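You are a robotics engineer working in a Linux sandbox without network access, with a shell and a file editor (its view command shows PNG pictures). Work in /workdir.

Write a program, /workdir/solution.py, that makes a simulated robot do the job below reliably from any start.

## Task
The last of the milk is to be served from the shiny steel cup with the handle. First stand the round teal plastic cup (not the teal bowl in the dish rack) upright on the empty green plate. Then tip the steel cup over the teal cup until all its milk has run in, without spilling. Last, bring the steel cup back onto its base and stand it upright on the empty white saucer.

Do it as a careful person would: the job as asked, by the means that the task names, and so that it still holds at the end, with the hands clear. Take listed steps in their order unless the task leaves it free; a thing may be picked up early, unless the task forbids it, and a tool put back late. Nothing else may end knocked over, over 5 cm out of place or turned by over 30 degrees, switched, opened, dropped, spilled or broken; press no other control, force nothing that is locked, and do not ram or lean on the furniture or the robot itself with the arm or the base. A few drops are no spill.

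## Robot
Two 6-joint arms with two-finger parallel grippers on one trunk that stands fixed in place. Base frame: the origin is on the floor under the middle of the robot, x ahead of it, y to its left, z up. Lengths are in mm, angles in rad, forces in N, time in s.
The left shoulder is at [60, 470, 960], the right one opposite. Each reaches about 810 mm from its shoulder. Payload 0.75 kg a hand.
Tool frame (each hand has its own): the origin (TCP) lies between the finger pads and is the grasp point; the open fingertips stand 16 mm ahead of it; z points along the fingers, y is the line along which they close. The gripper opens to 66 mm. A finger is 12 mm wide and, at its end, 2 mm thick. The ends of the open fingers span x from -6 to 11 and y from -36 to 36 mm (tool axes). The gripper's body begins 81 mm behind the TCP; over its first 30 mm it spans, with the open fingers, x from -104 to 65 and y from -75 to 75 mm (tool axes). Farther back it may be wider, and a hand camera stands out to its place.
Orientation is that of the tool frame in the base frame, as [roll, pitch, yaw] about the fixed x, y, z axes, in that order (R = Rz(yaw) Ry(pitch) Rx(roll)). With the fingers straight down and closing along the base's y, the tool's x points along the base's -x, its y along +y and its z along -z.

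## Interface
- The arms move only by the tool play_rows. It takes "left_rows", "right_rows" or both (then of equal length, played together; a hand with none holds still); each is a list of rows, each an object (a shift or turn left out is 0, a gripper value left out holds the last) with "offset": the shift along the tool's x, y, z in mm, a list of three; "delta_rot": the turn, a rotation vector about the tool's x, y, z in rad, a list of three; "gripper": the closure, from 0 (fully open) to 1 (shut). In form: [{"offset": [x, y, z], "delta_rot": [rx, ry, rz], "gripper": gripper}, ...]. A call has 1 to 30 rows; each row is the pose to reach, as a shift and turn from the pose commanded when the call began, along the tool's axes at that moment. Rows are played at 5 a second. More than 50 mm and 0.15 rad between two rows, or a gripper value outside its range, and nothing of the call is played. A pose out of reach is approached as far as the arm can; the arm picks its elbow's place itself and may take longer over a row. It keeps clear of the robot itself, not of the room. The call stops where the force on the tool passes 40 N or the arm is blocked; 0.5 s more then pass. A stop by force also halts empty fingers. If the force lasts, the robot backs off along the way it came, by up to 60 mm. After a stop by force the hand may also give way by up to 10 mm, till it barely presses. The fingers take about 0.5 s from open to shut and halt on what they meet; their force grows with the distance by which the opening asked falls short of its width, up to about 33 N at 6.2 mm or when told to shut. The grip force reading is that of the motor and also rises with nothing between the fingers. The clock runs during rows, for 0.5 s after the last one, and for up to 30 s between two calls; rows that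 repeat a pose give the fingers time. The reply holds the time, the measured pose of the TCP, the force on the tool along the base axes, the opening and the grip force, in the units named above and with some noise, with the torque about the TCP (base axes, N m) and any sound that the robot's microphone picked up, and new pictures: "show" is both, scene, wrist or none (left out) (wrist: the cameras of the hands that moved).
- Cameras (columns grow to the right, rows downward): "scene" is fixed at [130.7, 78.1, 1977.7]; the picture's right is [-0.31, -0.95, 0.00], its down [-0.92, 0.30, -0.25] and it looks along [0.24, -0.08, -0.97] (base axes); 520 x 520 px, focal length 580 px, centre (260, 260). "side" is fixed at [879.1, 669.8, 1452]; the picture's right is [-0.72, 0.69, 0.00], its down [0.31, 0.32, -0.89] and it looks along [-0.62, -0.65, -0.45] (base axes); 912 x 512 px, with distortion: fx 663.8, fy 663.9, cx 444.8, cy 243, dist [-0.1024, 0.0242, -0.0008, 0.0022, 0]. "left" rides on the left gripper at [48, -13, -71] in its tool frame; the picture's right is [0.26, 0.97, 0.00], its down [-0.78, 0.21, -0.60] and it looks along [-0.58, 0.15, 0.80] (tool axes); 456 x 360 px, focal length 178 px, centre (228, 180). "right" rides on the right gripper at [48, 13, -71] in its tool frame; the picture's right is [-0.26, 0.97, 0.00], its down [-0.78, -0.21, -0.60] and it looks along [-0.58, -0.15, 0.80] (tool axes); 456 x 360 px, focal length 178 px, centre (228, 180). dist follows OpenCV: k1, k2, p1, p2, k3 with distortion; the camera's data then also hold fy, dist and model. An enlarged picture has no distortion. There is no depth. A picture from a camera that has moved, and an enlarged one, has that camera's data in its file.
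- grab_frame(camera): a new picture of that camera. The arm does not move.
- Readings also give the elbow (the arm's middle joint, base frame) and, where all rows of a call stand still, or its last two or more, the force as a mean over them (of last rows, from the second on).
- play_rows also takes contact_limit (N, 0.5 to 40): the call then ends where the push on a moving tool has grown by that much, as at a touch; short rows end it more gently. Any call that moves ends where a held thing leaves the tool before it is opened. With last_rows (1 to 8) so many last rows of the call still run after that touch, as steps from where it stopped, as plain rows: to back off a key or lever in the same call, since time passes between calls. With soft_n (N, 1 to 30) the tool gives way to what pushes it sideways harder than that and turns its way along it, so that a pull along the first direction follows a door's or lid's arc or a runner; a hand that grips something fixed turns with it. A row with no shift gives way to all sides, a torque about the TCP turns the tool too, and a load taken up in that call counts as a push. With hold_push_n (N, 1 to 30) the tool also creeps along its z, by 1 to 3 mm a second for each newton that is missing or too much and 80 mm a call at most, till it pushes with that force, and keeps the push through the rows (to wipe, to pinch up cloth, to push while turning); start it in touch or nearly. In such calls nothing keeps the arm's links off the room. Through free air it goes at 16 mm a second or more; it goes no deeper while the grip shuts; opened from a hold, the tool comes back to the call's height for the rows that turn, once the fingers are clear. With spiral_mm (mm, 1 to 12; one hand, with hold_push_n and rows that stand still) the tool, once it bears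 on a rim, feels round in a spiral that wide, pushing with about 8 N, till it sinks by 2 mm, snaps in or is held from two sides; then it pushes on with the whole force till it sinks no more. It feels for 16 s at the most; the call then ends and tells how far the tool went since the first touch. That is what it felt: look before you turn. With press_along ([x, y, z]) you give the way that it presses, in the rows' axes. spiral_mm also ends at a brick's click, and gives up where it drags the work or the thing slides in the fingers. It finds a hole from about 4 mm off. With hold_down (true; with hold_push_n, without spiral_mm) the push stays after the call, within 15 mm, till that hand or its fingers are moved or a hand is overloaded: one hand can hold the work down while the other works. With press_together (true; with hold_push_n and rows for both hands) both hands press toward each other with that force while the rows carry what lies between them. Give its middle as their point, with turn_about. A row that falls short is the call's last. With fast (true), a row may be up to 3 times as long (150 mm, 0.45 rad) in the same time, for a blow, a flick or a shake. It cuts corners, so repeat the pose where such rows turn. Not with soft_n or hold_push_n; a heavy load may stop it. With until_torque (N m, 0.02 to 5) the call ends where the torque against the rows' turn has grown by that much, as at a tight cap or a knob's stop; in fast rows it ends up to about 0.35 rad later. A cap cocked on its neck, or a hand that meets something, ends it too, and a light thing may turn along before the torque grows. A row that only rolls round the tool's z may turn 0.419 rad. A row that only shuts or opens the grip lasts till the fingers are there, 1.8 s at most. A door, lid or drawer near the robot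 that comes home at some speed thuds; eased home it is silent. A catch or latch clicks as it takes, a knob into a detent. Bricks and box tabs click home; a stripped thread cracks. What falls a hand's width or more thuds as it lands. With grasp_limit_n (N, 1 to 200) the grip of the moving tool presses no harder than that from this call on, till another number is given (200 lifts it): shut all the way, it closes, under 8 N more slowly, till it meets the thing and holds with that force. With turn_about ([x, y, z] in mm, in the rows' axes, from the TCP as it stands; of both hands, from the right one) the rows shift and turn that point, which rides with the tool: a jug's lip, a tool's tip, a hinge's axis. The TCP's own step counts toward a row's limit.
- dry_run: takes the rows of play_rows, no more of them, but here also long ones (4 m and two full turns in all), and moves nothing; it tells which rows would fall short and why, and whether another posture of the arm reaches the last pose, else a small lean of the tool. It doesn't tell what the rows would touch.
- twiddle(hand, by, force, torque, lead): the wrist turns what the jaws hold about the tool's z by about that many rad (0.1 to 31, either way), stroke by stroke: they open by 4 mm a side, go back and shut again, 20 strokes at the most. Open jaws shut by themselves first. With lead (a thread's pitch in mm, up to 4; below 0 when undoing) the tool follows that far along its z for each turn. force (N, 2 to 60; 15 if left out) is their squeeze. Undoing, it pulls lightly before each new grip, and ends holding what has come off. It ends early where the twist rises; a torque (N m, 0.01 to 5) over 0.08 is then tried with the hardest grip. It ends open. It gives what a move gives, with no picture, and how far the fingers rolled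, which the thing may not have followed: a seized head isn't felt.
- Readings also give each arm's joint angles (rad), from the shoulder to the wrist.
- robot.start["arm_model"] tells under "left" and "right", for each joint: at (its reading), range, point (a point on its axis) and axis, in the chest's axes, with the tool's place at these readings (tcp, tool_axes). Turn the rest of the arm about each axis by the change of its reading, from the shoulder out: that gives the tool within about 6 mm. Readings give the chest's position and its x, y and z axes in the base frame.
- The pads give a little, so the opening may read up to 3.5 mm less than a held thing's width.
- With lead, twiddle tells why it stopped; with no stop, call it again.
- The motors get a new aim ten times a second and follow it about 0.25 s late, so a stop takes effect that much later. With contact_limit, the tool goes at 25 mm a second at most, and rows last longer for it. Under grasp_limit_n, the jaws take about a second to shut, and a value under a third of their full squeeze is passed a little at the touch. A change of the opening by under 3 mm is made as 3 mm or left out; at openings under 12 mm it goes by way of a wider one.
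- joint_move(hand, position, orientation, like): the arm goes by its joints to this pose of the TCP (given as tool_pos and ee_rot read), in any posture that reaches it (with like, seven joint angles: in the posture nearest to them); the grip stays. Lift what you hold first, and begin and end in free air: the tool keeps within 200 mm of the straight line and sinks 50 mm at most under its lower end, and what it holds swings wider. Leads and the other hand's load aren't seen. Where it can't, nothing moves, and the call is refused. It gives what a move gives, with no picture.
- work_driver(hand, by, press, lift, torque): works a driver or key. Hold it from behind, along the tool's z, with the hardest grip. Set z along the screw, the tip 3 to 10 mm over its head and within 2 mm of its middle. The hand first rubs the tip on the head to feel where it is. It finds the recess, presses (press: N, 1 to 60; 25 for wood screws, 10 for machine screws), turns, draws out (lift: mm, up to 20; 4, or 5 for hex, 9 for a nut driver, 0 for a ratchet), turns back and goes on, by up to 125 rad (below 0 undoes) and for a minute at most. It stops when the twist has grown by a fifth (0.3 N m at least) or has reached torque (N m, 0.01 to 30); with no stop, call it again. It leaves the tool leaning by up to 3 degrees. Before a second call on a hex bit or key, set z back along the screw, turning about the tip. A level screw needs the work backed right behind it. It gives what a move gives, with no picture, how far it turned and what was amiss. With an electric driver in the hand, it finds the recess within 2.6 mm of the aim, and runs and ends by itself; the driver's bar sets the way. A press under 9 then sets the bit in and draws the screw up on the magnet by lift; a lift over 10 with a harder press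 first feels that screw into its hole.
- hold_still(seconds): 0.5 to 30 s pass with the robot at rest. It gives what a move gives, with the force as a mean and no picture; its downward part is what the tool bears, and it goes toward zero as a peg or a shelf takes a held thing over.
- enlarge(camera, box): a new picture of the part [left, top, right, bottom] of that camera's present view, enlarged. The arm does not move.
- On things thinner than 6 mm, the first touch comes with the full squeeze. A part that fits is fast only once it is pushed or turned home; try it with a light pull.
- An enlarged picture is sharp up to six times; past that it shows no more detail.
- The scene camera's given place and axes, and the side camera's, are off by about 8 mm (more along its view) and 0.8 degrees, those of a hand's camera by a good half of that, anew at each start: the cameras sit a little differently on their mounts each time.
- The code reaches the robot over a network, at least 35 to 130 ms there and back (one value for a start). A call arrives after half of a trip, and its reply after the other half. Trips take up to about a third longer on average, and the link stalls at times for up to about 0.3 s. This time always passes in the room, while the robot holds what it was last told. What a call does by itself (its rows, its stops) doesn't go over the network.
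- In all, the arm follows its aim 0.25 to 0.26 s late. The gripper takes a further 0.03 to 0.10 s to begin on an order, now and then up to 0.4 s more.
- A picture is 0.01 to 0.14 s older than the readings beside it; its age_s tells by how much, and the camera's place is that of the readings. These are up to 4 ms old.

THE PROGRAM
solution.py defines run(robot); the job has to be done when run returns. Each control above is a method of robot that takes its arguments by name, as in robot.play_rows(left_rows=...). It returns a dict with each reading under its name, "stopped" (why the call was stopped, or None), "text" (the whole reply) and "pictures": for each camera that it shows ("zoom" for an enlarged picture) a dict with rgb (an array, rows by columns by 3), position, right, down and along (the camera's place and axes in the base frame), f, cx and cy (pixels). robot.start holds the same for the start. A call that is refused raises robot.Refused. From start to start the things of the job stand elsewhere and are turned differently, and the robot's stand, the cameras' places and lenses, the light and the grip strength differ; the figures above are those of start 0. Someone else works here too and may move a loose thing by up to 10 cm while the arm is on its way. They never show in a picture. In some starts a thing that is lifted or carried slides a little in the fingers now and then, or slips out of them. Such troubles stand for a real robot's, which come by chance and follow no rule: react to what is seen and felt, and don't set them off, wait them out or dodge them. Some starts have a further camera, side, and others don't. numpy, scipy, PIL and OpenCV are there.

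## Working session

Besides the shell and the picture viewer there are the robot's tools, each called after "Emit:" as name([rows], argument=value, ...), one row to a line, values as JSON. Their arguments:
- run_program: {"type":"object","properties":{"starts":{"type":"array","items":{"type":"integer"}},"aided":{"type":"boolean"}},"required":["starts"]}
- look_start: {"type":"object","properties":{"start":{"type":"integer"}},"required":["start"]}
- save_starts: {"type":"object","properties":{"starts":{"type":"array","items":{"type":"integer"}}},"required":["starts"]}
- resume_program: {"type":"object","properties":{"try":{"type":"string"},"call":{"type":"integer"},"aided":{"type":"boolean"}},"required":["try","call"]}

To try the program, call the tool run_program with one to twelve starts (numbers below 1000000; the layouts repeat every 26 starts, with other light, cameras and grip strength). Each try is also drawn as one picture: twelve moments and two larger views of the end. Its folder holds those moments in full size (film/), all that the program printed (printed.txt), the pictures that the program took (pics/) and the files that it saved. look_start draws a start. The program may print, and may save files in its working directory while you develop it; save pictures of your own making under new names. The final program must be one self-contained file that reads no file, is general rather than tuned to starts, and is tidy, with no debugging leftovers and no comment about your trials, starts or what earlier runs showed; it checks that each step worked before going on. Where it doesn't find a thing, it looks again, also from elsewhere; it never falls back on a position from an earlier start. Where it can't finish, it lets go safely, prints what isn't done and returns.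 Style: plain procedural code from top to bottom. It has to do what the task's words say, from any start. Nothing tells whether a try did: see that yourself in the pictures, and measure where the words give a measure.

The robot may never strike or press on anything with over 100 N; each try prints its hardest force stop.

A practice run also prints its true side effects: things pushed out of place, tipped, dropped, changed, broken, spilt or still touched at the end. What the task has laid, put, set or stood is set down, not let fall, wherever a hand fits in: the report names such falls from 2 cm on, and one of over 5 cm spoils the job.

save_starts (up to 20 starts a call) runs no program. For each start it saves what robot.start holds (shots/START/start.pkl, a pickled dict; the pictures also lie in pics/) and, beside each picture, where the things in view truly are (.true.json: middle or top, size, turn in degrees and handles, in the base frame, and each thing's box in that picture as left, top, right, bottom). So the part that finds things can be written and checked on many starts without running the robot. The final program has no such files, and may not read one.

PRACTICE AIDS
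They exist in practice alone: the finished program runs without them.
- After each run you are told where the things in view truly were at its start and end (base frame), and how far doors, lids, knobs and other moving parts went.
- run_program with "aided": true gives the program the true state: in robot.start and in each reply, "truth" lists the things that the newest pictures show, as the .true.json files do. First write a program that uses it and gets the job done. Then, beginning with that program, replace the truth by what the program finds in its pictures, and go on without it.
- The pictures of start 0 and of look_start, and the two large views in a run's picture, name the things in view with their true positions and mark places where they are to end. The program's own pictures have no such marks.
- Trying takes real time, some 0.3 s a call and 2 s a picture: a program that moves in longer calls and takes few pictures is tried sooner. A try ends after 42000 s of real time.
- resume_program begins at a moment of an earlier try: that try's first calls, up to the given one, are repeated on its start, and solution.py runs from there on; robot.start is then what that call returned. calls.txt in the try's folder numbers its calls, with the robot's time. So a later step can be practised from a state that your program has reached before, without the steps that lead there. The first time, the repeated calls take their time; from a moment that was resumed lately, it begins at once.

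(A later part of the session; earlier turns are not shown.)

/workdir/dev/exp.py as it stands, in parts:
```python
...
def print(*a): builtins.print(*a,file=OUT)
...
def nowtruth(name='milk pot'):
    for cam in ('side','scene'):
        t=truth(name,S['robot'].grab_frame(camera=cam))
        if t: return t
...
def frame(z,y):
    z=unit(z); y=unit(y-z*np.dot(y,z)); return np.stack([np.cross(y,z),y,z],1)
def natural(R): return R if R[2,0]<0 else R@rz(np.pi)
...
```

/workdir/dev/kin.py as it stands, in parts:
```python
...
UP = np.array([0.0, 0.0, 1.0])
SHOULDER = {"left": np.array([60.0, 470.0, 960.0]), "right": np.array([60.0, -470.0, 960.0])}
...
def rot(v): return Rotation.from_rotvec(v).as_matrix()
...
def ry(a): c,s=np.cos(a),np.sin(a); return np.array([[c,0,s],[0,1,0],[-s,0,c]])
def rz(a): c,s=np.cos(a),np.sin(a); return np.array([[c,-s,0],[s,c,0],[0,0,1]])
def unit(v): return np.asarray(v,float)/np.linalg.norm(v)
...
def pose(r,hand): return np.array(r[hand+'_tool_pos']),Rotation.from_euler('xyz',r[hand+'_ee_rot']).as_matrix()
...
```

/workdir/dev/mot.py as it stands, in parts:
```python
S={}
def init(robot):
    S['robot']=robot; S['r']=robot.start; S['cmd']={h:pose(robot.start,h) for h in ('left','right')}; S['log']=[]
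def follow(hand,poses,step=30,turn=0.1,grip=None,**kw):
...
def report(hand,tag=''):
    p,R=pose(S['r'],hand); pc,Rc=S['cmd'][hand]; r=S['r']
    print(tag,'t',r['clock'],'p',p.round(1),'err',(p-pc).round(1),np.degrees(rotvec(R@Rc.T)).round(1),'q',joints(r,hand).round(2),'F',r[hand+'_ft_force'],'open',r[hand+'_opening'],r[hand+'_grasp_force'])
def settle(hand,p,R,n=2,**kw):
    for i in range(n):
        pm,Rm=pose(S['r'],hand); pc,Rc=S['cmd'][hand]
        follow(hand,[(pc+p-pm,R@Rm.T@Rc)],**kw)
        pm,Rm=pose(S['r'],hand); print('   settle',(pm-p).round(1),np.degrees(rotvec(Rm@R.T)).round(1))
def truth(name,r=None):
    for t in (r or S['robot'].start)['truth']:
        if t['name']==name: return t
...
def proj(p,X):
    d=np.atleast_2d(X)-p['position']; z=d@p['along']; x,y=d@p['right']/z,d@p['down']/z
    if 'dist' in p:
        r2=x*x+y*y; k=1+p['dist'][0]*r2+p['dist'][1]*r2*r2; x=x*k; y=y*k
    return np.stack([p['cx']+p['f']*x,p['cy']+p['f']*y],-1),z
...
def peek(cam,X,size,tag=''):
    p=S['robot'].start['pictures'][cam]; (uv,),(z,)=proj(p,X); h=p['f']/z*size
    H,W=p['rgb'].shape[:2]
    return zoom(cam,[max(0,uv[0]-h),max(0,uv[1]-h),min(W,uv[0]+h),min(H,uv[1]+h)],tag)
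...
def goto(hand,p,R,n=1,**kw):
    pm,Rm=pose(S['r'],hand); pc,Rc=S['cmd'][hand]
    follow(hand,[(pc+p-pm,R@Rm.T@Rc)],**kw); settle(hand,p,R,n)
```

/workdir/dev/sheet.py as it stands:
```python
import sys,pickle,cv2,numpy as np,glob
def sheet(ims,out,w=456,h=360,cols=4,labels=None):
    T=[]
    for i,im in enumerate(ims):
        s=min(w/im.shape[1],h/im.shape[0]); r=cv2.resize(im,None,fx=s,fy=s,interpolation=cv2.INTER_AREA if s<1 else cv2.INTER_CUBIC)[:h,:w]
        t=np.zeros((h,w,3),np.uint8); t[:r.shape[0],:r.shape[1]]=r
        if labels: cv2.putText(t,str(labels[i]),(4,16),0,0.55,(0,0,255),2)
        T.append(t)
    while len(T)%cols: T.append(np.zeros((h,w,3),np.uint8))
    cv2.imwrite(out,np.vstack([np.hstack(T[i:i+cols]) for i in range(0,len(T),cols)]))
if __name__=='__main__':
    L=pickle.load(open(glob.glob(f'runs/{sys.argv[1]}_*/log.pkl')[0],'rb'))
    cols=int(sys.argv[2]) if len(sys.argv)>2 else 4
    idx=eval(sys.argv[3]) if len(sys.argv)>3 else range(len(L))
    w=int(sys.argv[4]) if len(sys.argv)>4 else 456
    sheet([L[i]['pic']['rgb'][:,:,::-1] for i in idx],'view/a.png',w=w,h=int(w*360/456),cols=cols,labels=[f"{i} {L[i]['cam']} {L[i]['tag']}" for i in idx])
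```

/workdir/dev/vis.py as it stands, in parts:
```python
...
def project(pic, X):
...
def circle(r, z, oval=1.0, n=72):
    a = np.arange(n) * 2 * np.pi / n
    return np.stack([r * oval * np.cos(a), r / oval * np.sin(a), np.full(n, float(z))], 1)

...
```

View /workdir/view/a.png

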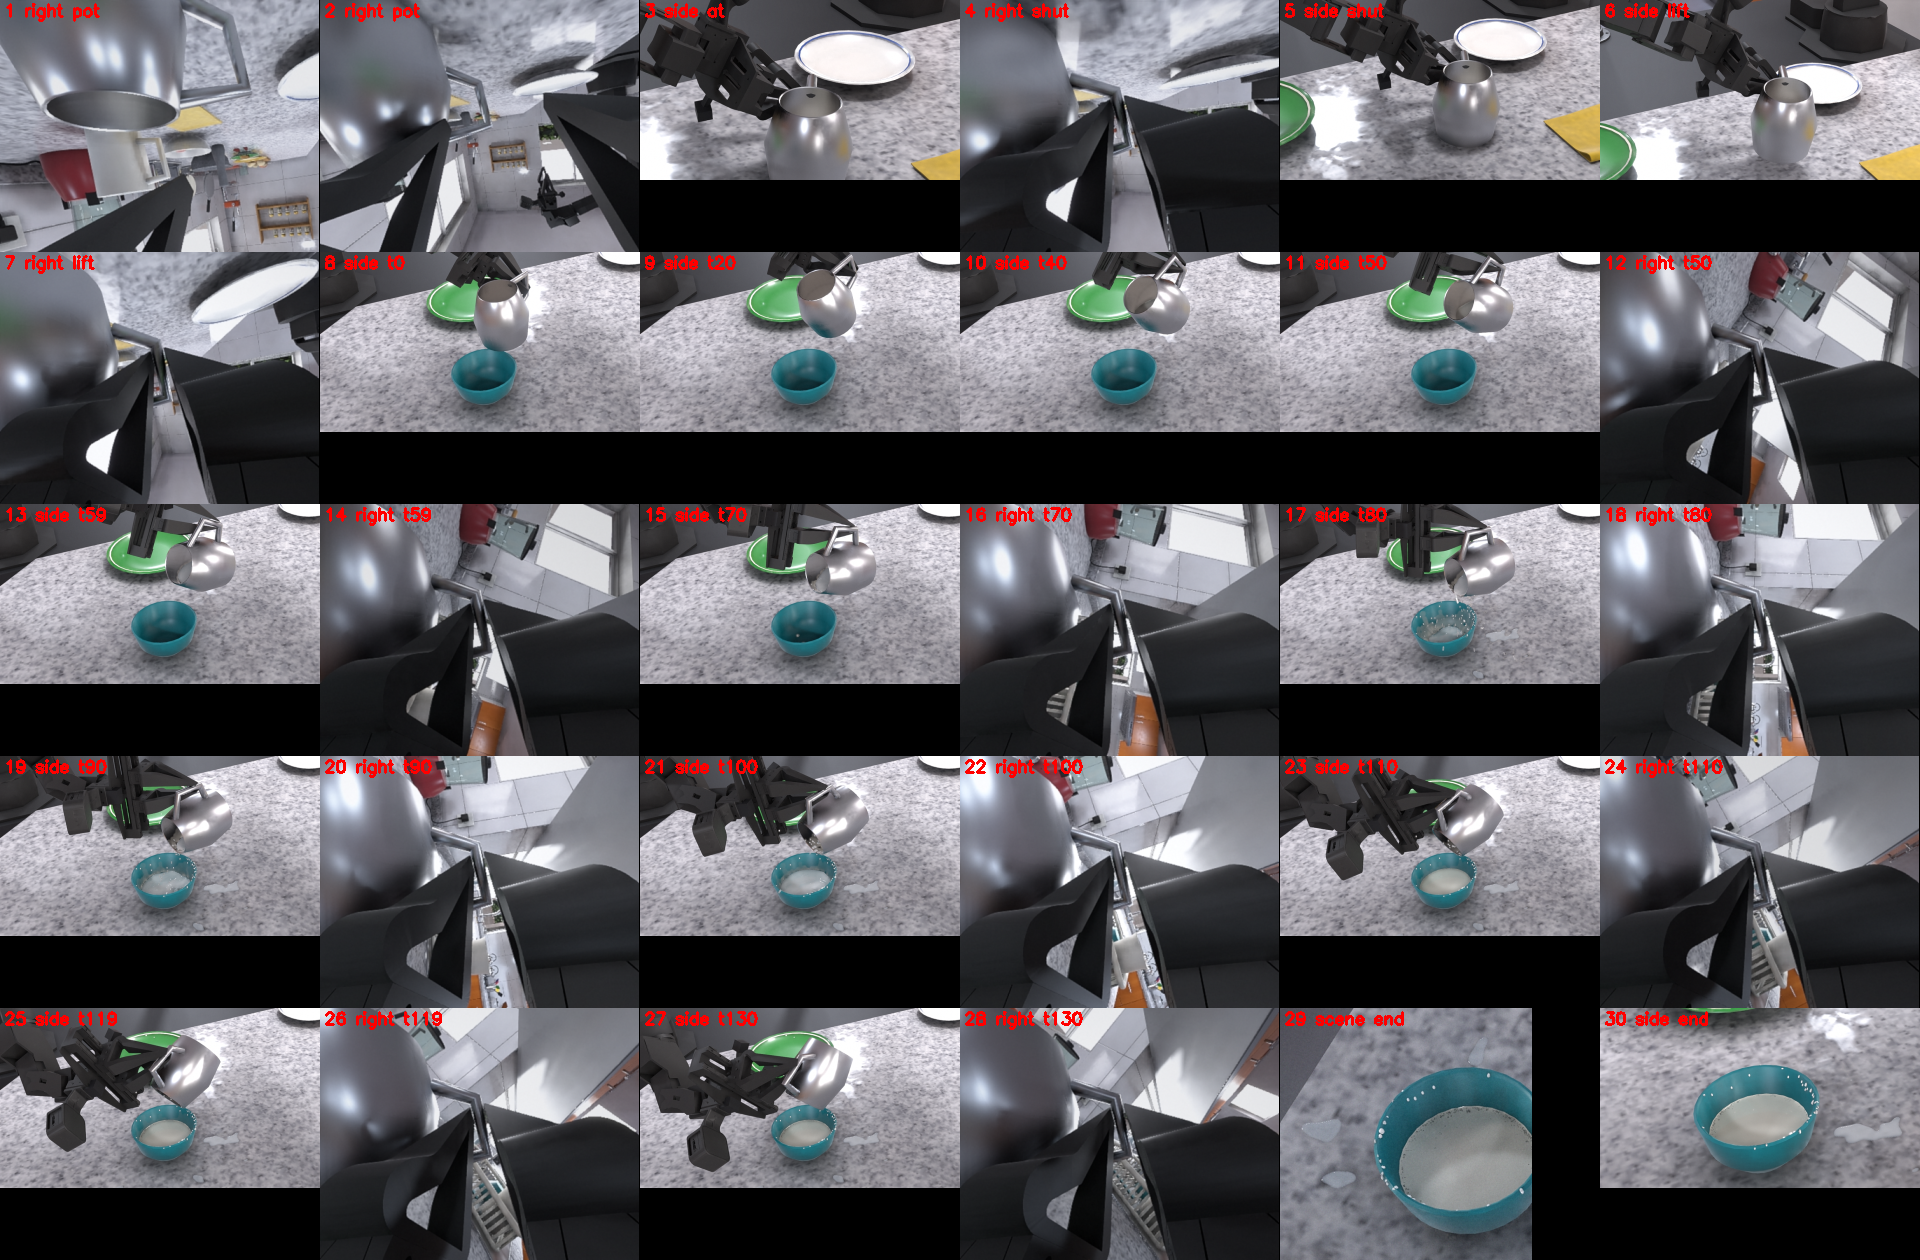

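```bash
cd /workdir; python3 dev/sheet.py 011 3 "[15,17,19,21,23,30]" 640
```

```text
(no output)
```

View /workdir/view/a.png

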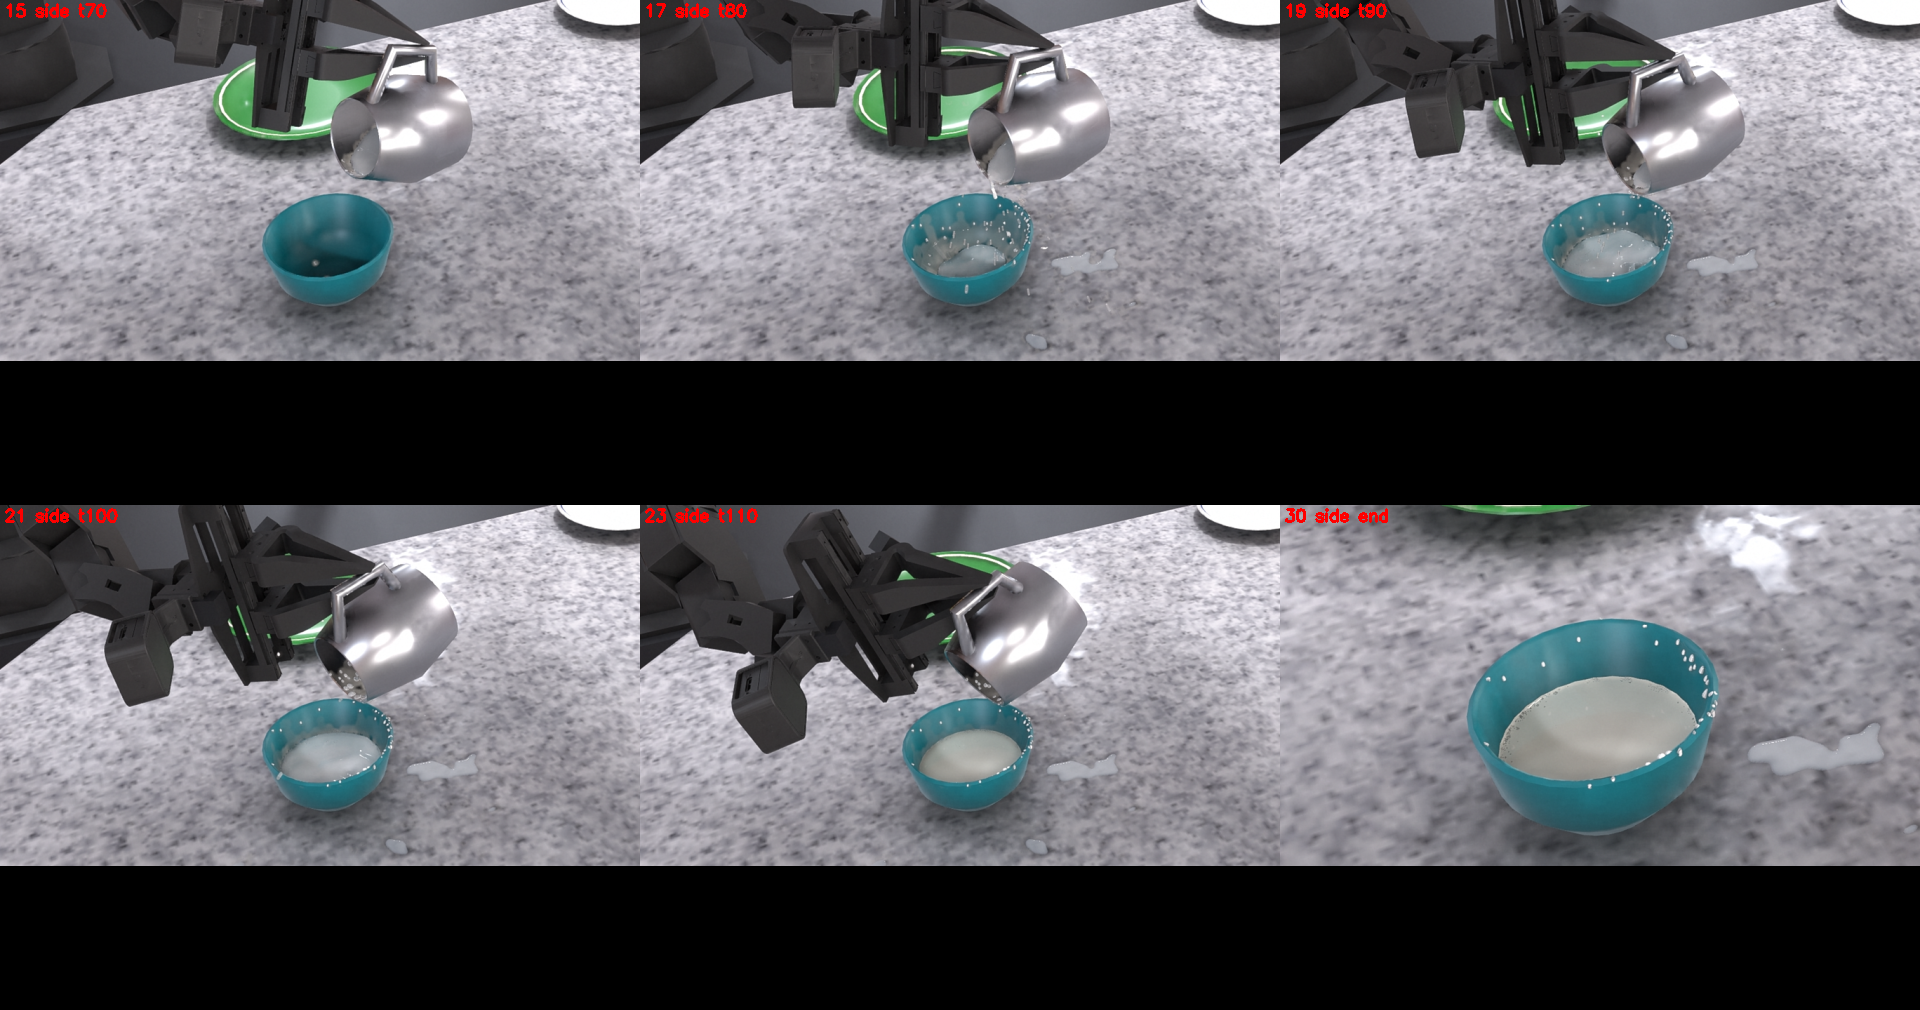

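```bash
cd /workdir; python3 - <<'EOF'
import json,numpy as np
for i in range(26):
    d={}
    for c in ('scene','side','left','right'):
        for th in json.load(open(f'shots/{i}/pics/000_{c}.true.json'))['things']: d.setdefault((th['name'],tuple(th['centre'])),th)
    o=f'{i:2d} '
    for (n,c),th in d.items():
        if c[0]<900 and abs(c[1])<700 and 890<c[2]<1300 and n not in('strawberry',): o+=f" {n.split()[-1]}({c[0]:.0f},{c[1]:.0f})"+(str([int(x) for x in th['size']]) if i==0 else '')
    print(o)
EOF
python3 - <<'EOF'
import cv2,pickle,numpy as np
ims=[cv2.putText(pickle.load(open(f'/workdir/shots/{i}/start.pkl','rb'))['pictures']['scene']['rgb'][:,:,::-1].copy(),str(i),(10,500),0,1,(0,0,255),2) for i in (1,3,5,13,16,18,22,25)]
cv2.imwrite('/workdir/view/a.png',np.vstack([np.hstack(ims[:4]),np.hstack(ims[4:])]))
EOF
```

```text
Traceback (most recent call last):
  File "<stdin>", line 8, in <module>
KeyError: 'size'
```

View /workdir/view/a.png

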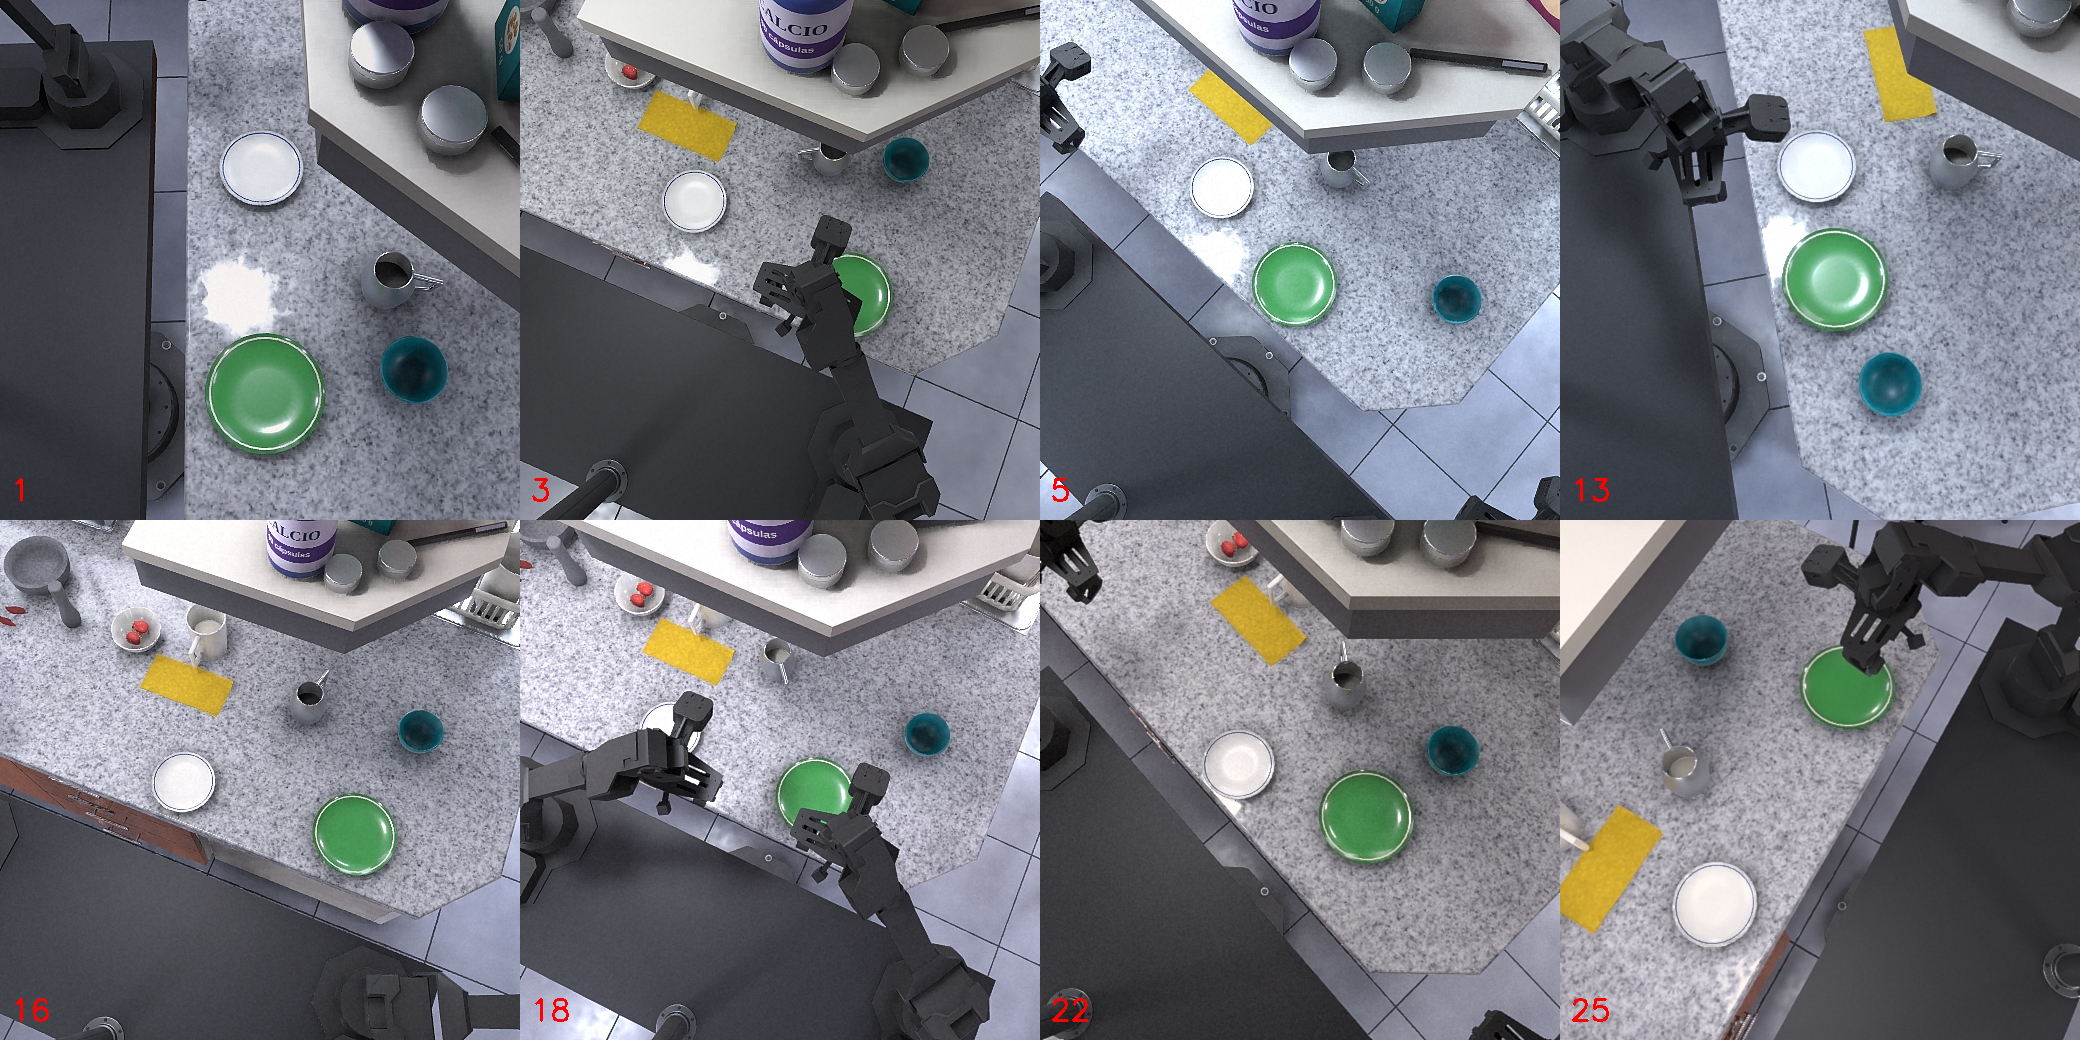

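```bash
cd /workdir; cat > dev/t5.py <<'EOF'
exec(open('dev/kin.py').read()); exec(open('dev/vis.py').read()); exec(open('dev/dbg.py').read())
L=pickle.load(open('runs/011_start10/log.pkl','rb'))
ref=None
for i,e in enumerate(L):
    t=[t for t in (e['truth'] or []) if t['name']=='milk pot']
    if not t or e['cam']!='side' or i<5: continue
    p,R=pose(e['read'],'right'); c=np.array(t[0]['centre'])
    if ref is None or e['tag']=='lift':
        ref=R.T@(c-p)
    print(e['tag'],(c-p-R@ref).round(1),(R.T@(c-p)).round(1))
ims=[]
BOX=[((-104,65),(-75,75),(-111,-81)),((-135,-60),(-25,25),(-165,-100))]
for i in (8,17,23,27):
    e=L[i]; p,R=pose(e['read'],'right'); im=cv2.resize(e['pic']['rgb'][:,:,::-1],None,fx=1,fy=1).copy()
    for k,b in enumerate(BOX):
        P=np.array([[x,y,z] for x in b[0] for y in b[1] for z in b[2]],float); uv=project(e['pic'],p+P@R.T)
        for a in range(8):
            for c in range(a):
                if bin(a^c).count('1')==1: cv2.line(im,tuple(uv[a].astype(int)),tuple(uv[c].astype(int)),(0,0,255) if k else (0,255,255),1)
    cv2.circle(im,tuple(project(e['pic'],p).astype(int)),4,(0,255,0),-1); ims.append(im)
sheet(ims,'view/a.png',w=912,h=512,cols=2)
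EOF
python3 dev/t5.py
```

```text
shut [-0.  0.  0.] [ 17.5 -43.    1.5]
lift [-0.  0.  0.] [ 19.7 -44.3   3.7]
t0 [-0.4  1.8  0.2] [ 18.8 -42.9   4.6]
t20 [ 0.   1.  -0.4] [ 19.8 -43.7   4.6]
t40 [ 0.1  2.  -1.8] [ 21.3 -43.9   5.8]
t50 [-1.5  2.3 -2.5] [ 23.1 -44.    5.1]
t59 [ 0.   4.8 -3.2] [ 23.6 -44.6   7.9]
t70 [-0.5  5.2 -4. ] [ 24.5 -45.9   7.8]
t80 [-0.5  5.3 -1.9] [ 23.8 -44.9   7.5]
t90 [-1.5  5.  -2.1] [ 24.3 -46.    6.5]
t100 [-1.1  5.3 -1.4] [ 23.9 -46.2   6.9]
t110 [-0.8  6.1 -1. ] [ 23.8 -46.9   7.6]
t119 [-1.9  5.8 -0.9] [ 24.  -47.7   6.5]
t130 [-2.2  6.7 -1.3] [ 23.6 -49.4   6.7]
end [  11.7   69.3 -100.8] [ 69.1 -40.3 116.2]
```

View /workdir/view/a.png

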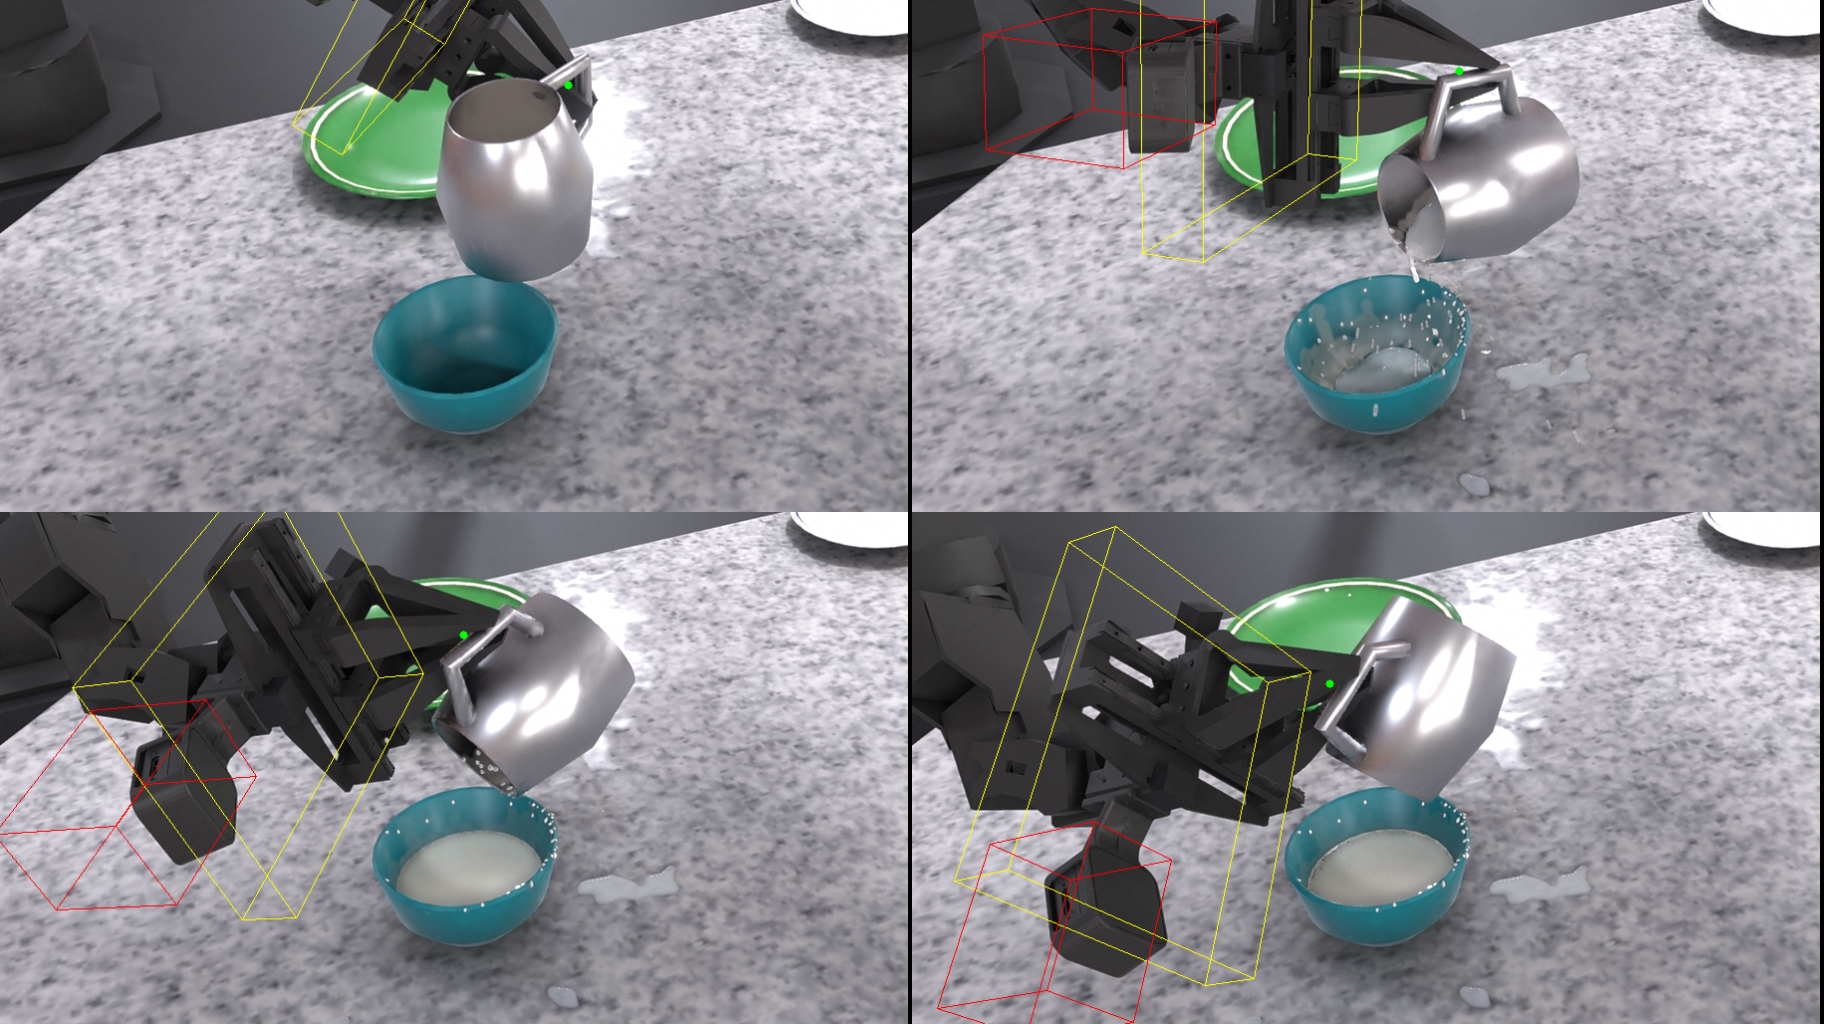

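```bash
cd /workdir; sed -n 14,26p runs/011_start10/calls.txt; cat > dev/e6.py <<'EOF'
rad=np.radians
SKIN=np.vstack([circle(np.interp(z,[0,39,85],[37,42,30]),z,1,72) for z in np.r_[0:85:3.0,39,85]])
def lipheight(T,d,s,margin):
    P=(SKIN-(29*d+85*UP))@T.T; f=unit((T@np.cross(np.cross(UP,d),T.T@UP)))
    gap=np.abs(np.hypot(*(P[:,:2]+s*f[:2]).T)-47.5); k=gap<margin
    return max(margin*0.5,np.max(np.sqrt(margin**2-gap[k]**2)-P[k,2]) if k.any() else 0),f
def run(robot):
    init(robot); hand='right'
    p,R=pose(robot.start,hand)
    S['r']=r=robot.joint_move(hand=hand,position=(p+70*UP).tolist(),orientation=list(robot.start['right_ee_rot'])); S['cmd'][hand]=(p+70*UP,R); report(hand,'jm'); print(r['text'])
    gR=rz(0.4)@natural(frame([0,-np.cos(rad(30)),-np.sin(rad(30))],np.array([1,0,-0.12]))); gR=ry(rad(4))@gR; gp=np.array([68.4,-0.7,54.9]); lip=np.pi+0.1
    cup=np.array(nowtruth('plastic cup')['centre']); cup[2]=951
    v=cup-SHOULDER[hand]; az=np.arctan2(v[1],v[0])+0.5; d=np.array([np.cos(lip),np.sin(lip),0])
    def at(th,extra=0):
        T=rot(th*np.cross(UP,d)); z=T@gR[:,2]; T=rz(az-np.arctan2(z[1],z[0]))@T
        h,f=lipheight(T,d,AIM,MARGIN) if th>0.3 else (110,np.zeros(3)); c=cup+AIM*f+(h+extra)*UP-T@(29*d+85*UP)
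        return c+T@gp,T@gR,c+T@[18,0,42.5],h
    follow(hand,[at(0,50)[:2],at(rad(25),50)[:2],at(rad(50),40)[:2]],step=20); settle(hand,*at(rad(50),20)[:2],1)
    fix=np.zeros(3)
    for th in np.r_[54,58,np.arange(60,96,STEP),np.arange(96,119,4.0)]:
        p,R,mid,h=at(rad(th))
        goto(hand,p+fix,R,0,step=3,turn=rad(0.5 if th<97 else 1)); t=truth('milk pot',robot.grab_frame(camera='side'))
        e=np.array(t['centre'])-mid; pm,_=pose(S['r'],hand); print(th,S['r']['clock'],'h',round(h),'tilt',t['tilt'],'err',e.round(1),(pm-p-fix).round(1))
        fix=0.5*fix+0.5*((pm-p)-e)
        if th>=66 and round(th)%6==0 or th>110: peek('side',cup+30*UP,100,'t%d'%th)
    robot.hold_still(seconds=2); peek('side',cup+30*UP,100,'last')
    follow(hand,[at(rad(t),e)[:2] for t,e in ((110,5),(90,20),(70,30),(40,50),(0,80))],step=20,turn=0.08)
    peek('side',cup-20*UP,110,'end')
EOF
(cat dev/kin.py dev/mot.py dev/vis.py dev/exp.py dev/e6.py; echo "MARGIN=8; AIM=-5; STEP=2.0") > solution.py
```

```text
14 16.0 s play_rows
15 16.0 s enlarge
16 17.8 s play_rows
17 17.8 s grab_frame
18 17.9 s grab_frame
19 17.9 s enlarge
20 20.9 s play_rows
21 20.9 s grab_frame
22 21.0 s enlarge
23 21.0 s grab_frame
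24 21.1 s grab_frame
25 24.6 s play_rows
26 25.4 s play_rows
```

Emit:
resume_program(try="011_start10", call=20, aided=true)

```text
start 10: the program crashed; ended at 39 s after 16 calls; force stops 0; side effects: milk pot tipped; milk pot is still touched; picture: runs/012_start10/film.png
truly, at the start (base frame, mm): plastic cup middle [618.0, -243.0, 925.0], turned -159.0 degrees; bread plate middle [356.0, -194.0, 911.0], turned -153.0 degrees; milk pot middle [453.0, 32.0, 942.0], turned -30.0 degrees; saucer middle [320.0, 210.0, 911.0], turned 97.0 degrees; pestle middle [620.0, 580.0, 970.0], turned -90.0 degrees; strawberry middle [625.0, 413.0, 917.0], turned -91.0 degrees; fruit dish middle [640.0, 410.0, 921.0], turned -90.0 degrees
truly, at the end (base frame, mm): plastic cup middle [618.0, -244.0, 925.0], turned -158.0 degrees; bread plate middle [356.0, -194.0, 911.0], turned -153.0 degrees; milk pot middle [603.0, -182.0, 1021.0], turned -61.0 degrees; saucer middle [320.0, 210.0, 911.0], turned 97.0 degrees; pestle middle [620.0, 580.0, 970.0], turned -90.0 degrees; strawberry middle [625.0, 413.0, 917.0], turned -91.0 degrees; milk jug middle [657.0, 240.0, 960.0], turned 0.0 degrees; fruit dish middle [640.0, 410.0, 921.0], turned -90.0 degrees
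Traceback (most recent call last):
  File "solution.py", line 380, in run
    if th>=66 and round(th)%6==0 or th>110: peek('side',cup+30*UP,100,'t%d'%th)
                                            ~~~~^^^^^^^^^^^^^^^^^^^^^^^^^^^^^^^
  File "solution.py", line 83, in peek
    p=S['robot'].start['pictures'][cam]; (uv,),(z,)=proj(p,X); h=p['f']/z*size
      ~~~~~~~~~~~~~~~~~~~~~~~~~~~~^^^^^
KeyError: 'side'
```

```bash
cd /workdir; cut -c1-200 runs/012_start10/out.txt | grep -v "^left\|^chest"; python3 - <<'EOF'
s=open('dev/mot.py').read()
s=s.replace("p=S['robot'].start['pictures'][cam]; (uv,),(z,)=proj(p,X)","p=S.get('cam'+cam) or S.setdefault('cam'+cam,S['robot'].grab_frame(camera=cam)['pictures'][cam]); (uv,),(z,)=proj(p,X)")
open('dev/mot.py','w').write(s)
EOF
(cat dev/kin.py dev/mot.py dev/vis.py dev/exp.py dev/e6.py; echo "MARGIN=8; AIM=-5; STEP=2.0") > solution.py
```

```text
jm t 21.8 p [ 424.9   74.3 1029.1] err [  0.9   0.4 -36. ] [-2.6  2.4 -0.3] q [ 0.84  0.59  1.09  0.72  0.75 -0.96] F [-7.4, -8.8, -10.0] open 9.5 32.0
clock: 21.8
right_tool_pos: [424.9, 74.3, 1029.1]
right_ee_rot: [-3.112, 0.946, -1.674]
right_ft_force: [-7.4, -8.8, -10.0]
right_moment: [0.28, 0.08, -0.19]
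right_opening: 9.5
right_grasp_force: 32.0
right_joint angles: [0.843, 0.588, 0.0, 1.086, 0.719, 0.752, -0.965]
right_elbow: [203.9, -309.1, 1177.1]
   settle [ 0.6  0.5 -0.7] [0.1 0.4 0.1]
54.0 30.2 h 54 tilt 55 err [14.8  8.4  2.3] [-0.1 -2.2 -0.3]
58.0 32.7 h 49 tilt 58 err [ 7.1  7.3 -8.2] [ 1.   1.  -9.2]
60.0 34.3 h 47 tilt 60 err [  4.8   3.9 -11. ] [  1.4   1.5 -10.9]
62.0 35.9 h 45 tilt 62 err [ 3.5  1.6 -6.1] [ 1.6  0.2 -5.8]
64.0 37.5 h 43 tilt 64 err [ 1.2  1.3 -0.1] [-0.2  0.3 -0.1]
66.0 38.9 h 41 tilt 66 err [0.9 0.1 3.8] [0.  0.2 3.2]
```

Emit:
resume_program(try="011_start10", call=20, aided=true)

```text
start 10: the program ran to its end; ended at 80 s after 71 calls; force stops 0; side effects: milk pot is still touched; picture: runs/013_start10/film.png
truly, at the start (base frame, mm): plastic cup middle [618.0, -243.0, 925.0], turned -159.0 degrees; bread plate middle [356.0, -194.0, 911.0], turned -153.0 degrees; milk pot middle [453.0, 32.0, 942.0], turned -30.0 degrees; saucer middle [320.0, 210.0, 911.0], turned 97.0 degrees; pestle middle [620.0, 580.0, 970.0], turned -90.0 degrees; strawberry middle [625.0, 413.0, 917.0], turned -91.0 degrees; fruit dish middle [640.0, 410.0, 921.0], turned -90.0 degrees
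truly, at the end (base frame, mm): plastic cup middle [627.0, -237.0, 925.0], turned -155.0 degrees; bread plate middle [356.0, -194.0, 911.0], turned -153.0 degrees; milk pot middle [607.0, -191.0, 1053.0], turned -51.0 degrees; saucer middle [320.0, 210.0, 911.0], turned 97.0 degrees; pestle middle [620.0, 580.0, 970.0], turned -90.0 degrees; milk jug middle [657.0, 240.0, 960.0], turned 0.0 degrees; strawberry middle [625.0, 413.0, 917.0], turned -91.0 degrees; wiping cloth middle [564.0, 250.0, 901.0], its own corners [[516.0, 351.0, 901.0], [514.0, 152.0, 901.0], [519.0, 150.0, 903.0], [517.0, 349.0, 904.0]], 53% lying open; fruit dish middle [640.0, 410.0, 921.0], turned -90.0 degrees
```

```bash
cd /workdir; cut -c1-200 runs/013_start10/out.txt | grep -v "^left\|^chest\|^right"; python3 dev/sheet.py 013 3 "range(len(L))" 600
```

```text
jm t 21.8 p [ 424.9   74.3 1029.1] err [  0.9   0.4 -36. ] [-2.6  2.4 -0.3] q [ 0.84  0.59  1.09  0.72  0.75 -0.96] F [-7.4, -8.8, -10.0] open 9.5 32.0
clock: 21.8
   settle [ 0.4  0.8 -1. ] [ 0.1 -0.1 -0. ]
54.0 30.4 h 54 tilt 55 err [14.8  8.4  4.3] [-0.1 -2.8  0.9]
58.0 32.6 h 49 tilt 59 err [ 9.1  6.3 -3.2] [ 1.   1.4 -5. ]
60.0 34.0 h 47 tilt 61 err [  3.8   2.9 -11. ] [  0.9   1.5 -11.6]
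62.0 35.6 h 45 tilt 63 err [  3.5   0.6 -10.1] [  2.2  -0.4 -10.1]
64.0 37.2 h 43 tilt 65 err [2.2 1.3 0.9] [0.3 0.5 0.4]
66.0 38.6 h 41 tilt 67 err [ 1.9 -0.9  3.8] [ 0.1 -0.7  3.1]
68.0 40.4 h 39 tilt 69 err [-0.4 -0.   3.7] [-0.4 -0.5  3.4]
70.0 42.0 h 37 tilt 71 err [-1.6  1.   7.5] [-2.2  1.3  7.4]
72.0 43.6 h 35 tilt 73 err [-1.9 -1.  11.4] [-2.3 -1.  10.6]
74.0 45.1 h 34 tilt 75 err [-1.1 -0.9  0.1] [-0.4 -1.   0.7]
76.0 46.7 h 32 tilt 77 err [-0.3  0.3 -2.1] [-0.1  0.7 -2.4]
78.0 48.3 h 30 tilt 79 err [-0.5 -0.5 -0.3] [-0.3  0.2 -0.2]
80.0 49.7 h 29 tilt 81 err [ 0.3 -0.1  1.4] [ 0.4 -0.5  1.2]
82.0 51.4 h 27 tilt 83 err [1.1 0.2 0.3] [0.5 0.2 0.3]
84.0 53.0 h 26 tilt 85 err [-0.1  0.7  1.3] [-0.3  0.6  1.8]
86.0 54.4 h 24 tilt 87 err [-0.3  0.2 -1.6] [-0.1  0.5 -1.1]
88.0 56.1 h 22 tilt 88 err [-1.5 -0.3  0.6] [-0.7 -0.1  1. ]
90.0 57.7 h 20 tilt 91 err [-0.7 -0.6 -1.1] [-0.  -0.7 -1.9]
92.0 59.2 h 19 tilt 93 err [-0.9  0.  -1. ] [-0.9  0.1 -0.6]
94.0 60.6 h 17 tilt 94 err [-1.2 -0.3 -2.8] [-0.5  0.2 -2.4]
96.0 62.2 h 16 tilt 96 err [-0.4  0.5 -0.6] [-0.4  0.3 -0.8]
100.0 63.9 h 12 tilt 100 err [1.  0.2 0.1] [0.9 0.2 0.2]
104.0 65.5 h 9 tilt 105 err [-0.6 -0.   0.8] [-0.2 -0.9  0.6]
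108.0 66.9 h 6 tilt 108 err [ 0.6 -0.1  0.8] [0.5 0.2 1.1]
112.0 68.6 h 4 tilt 112 err [-0.4 -0.1 -1.4] [ 0.3 -0.2 -0.2]
116.0 70.2 h 4 tilt 116 err [-0.5  0.9 -0.8] [ 0.2  0.1 -0.2]
```

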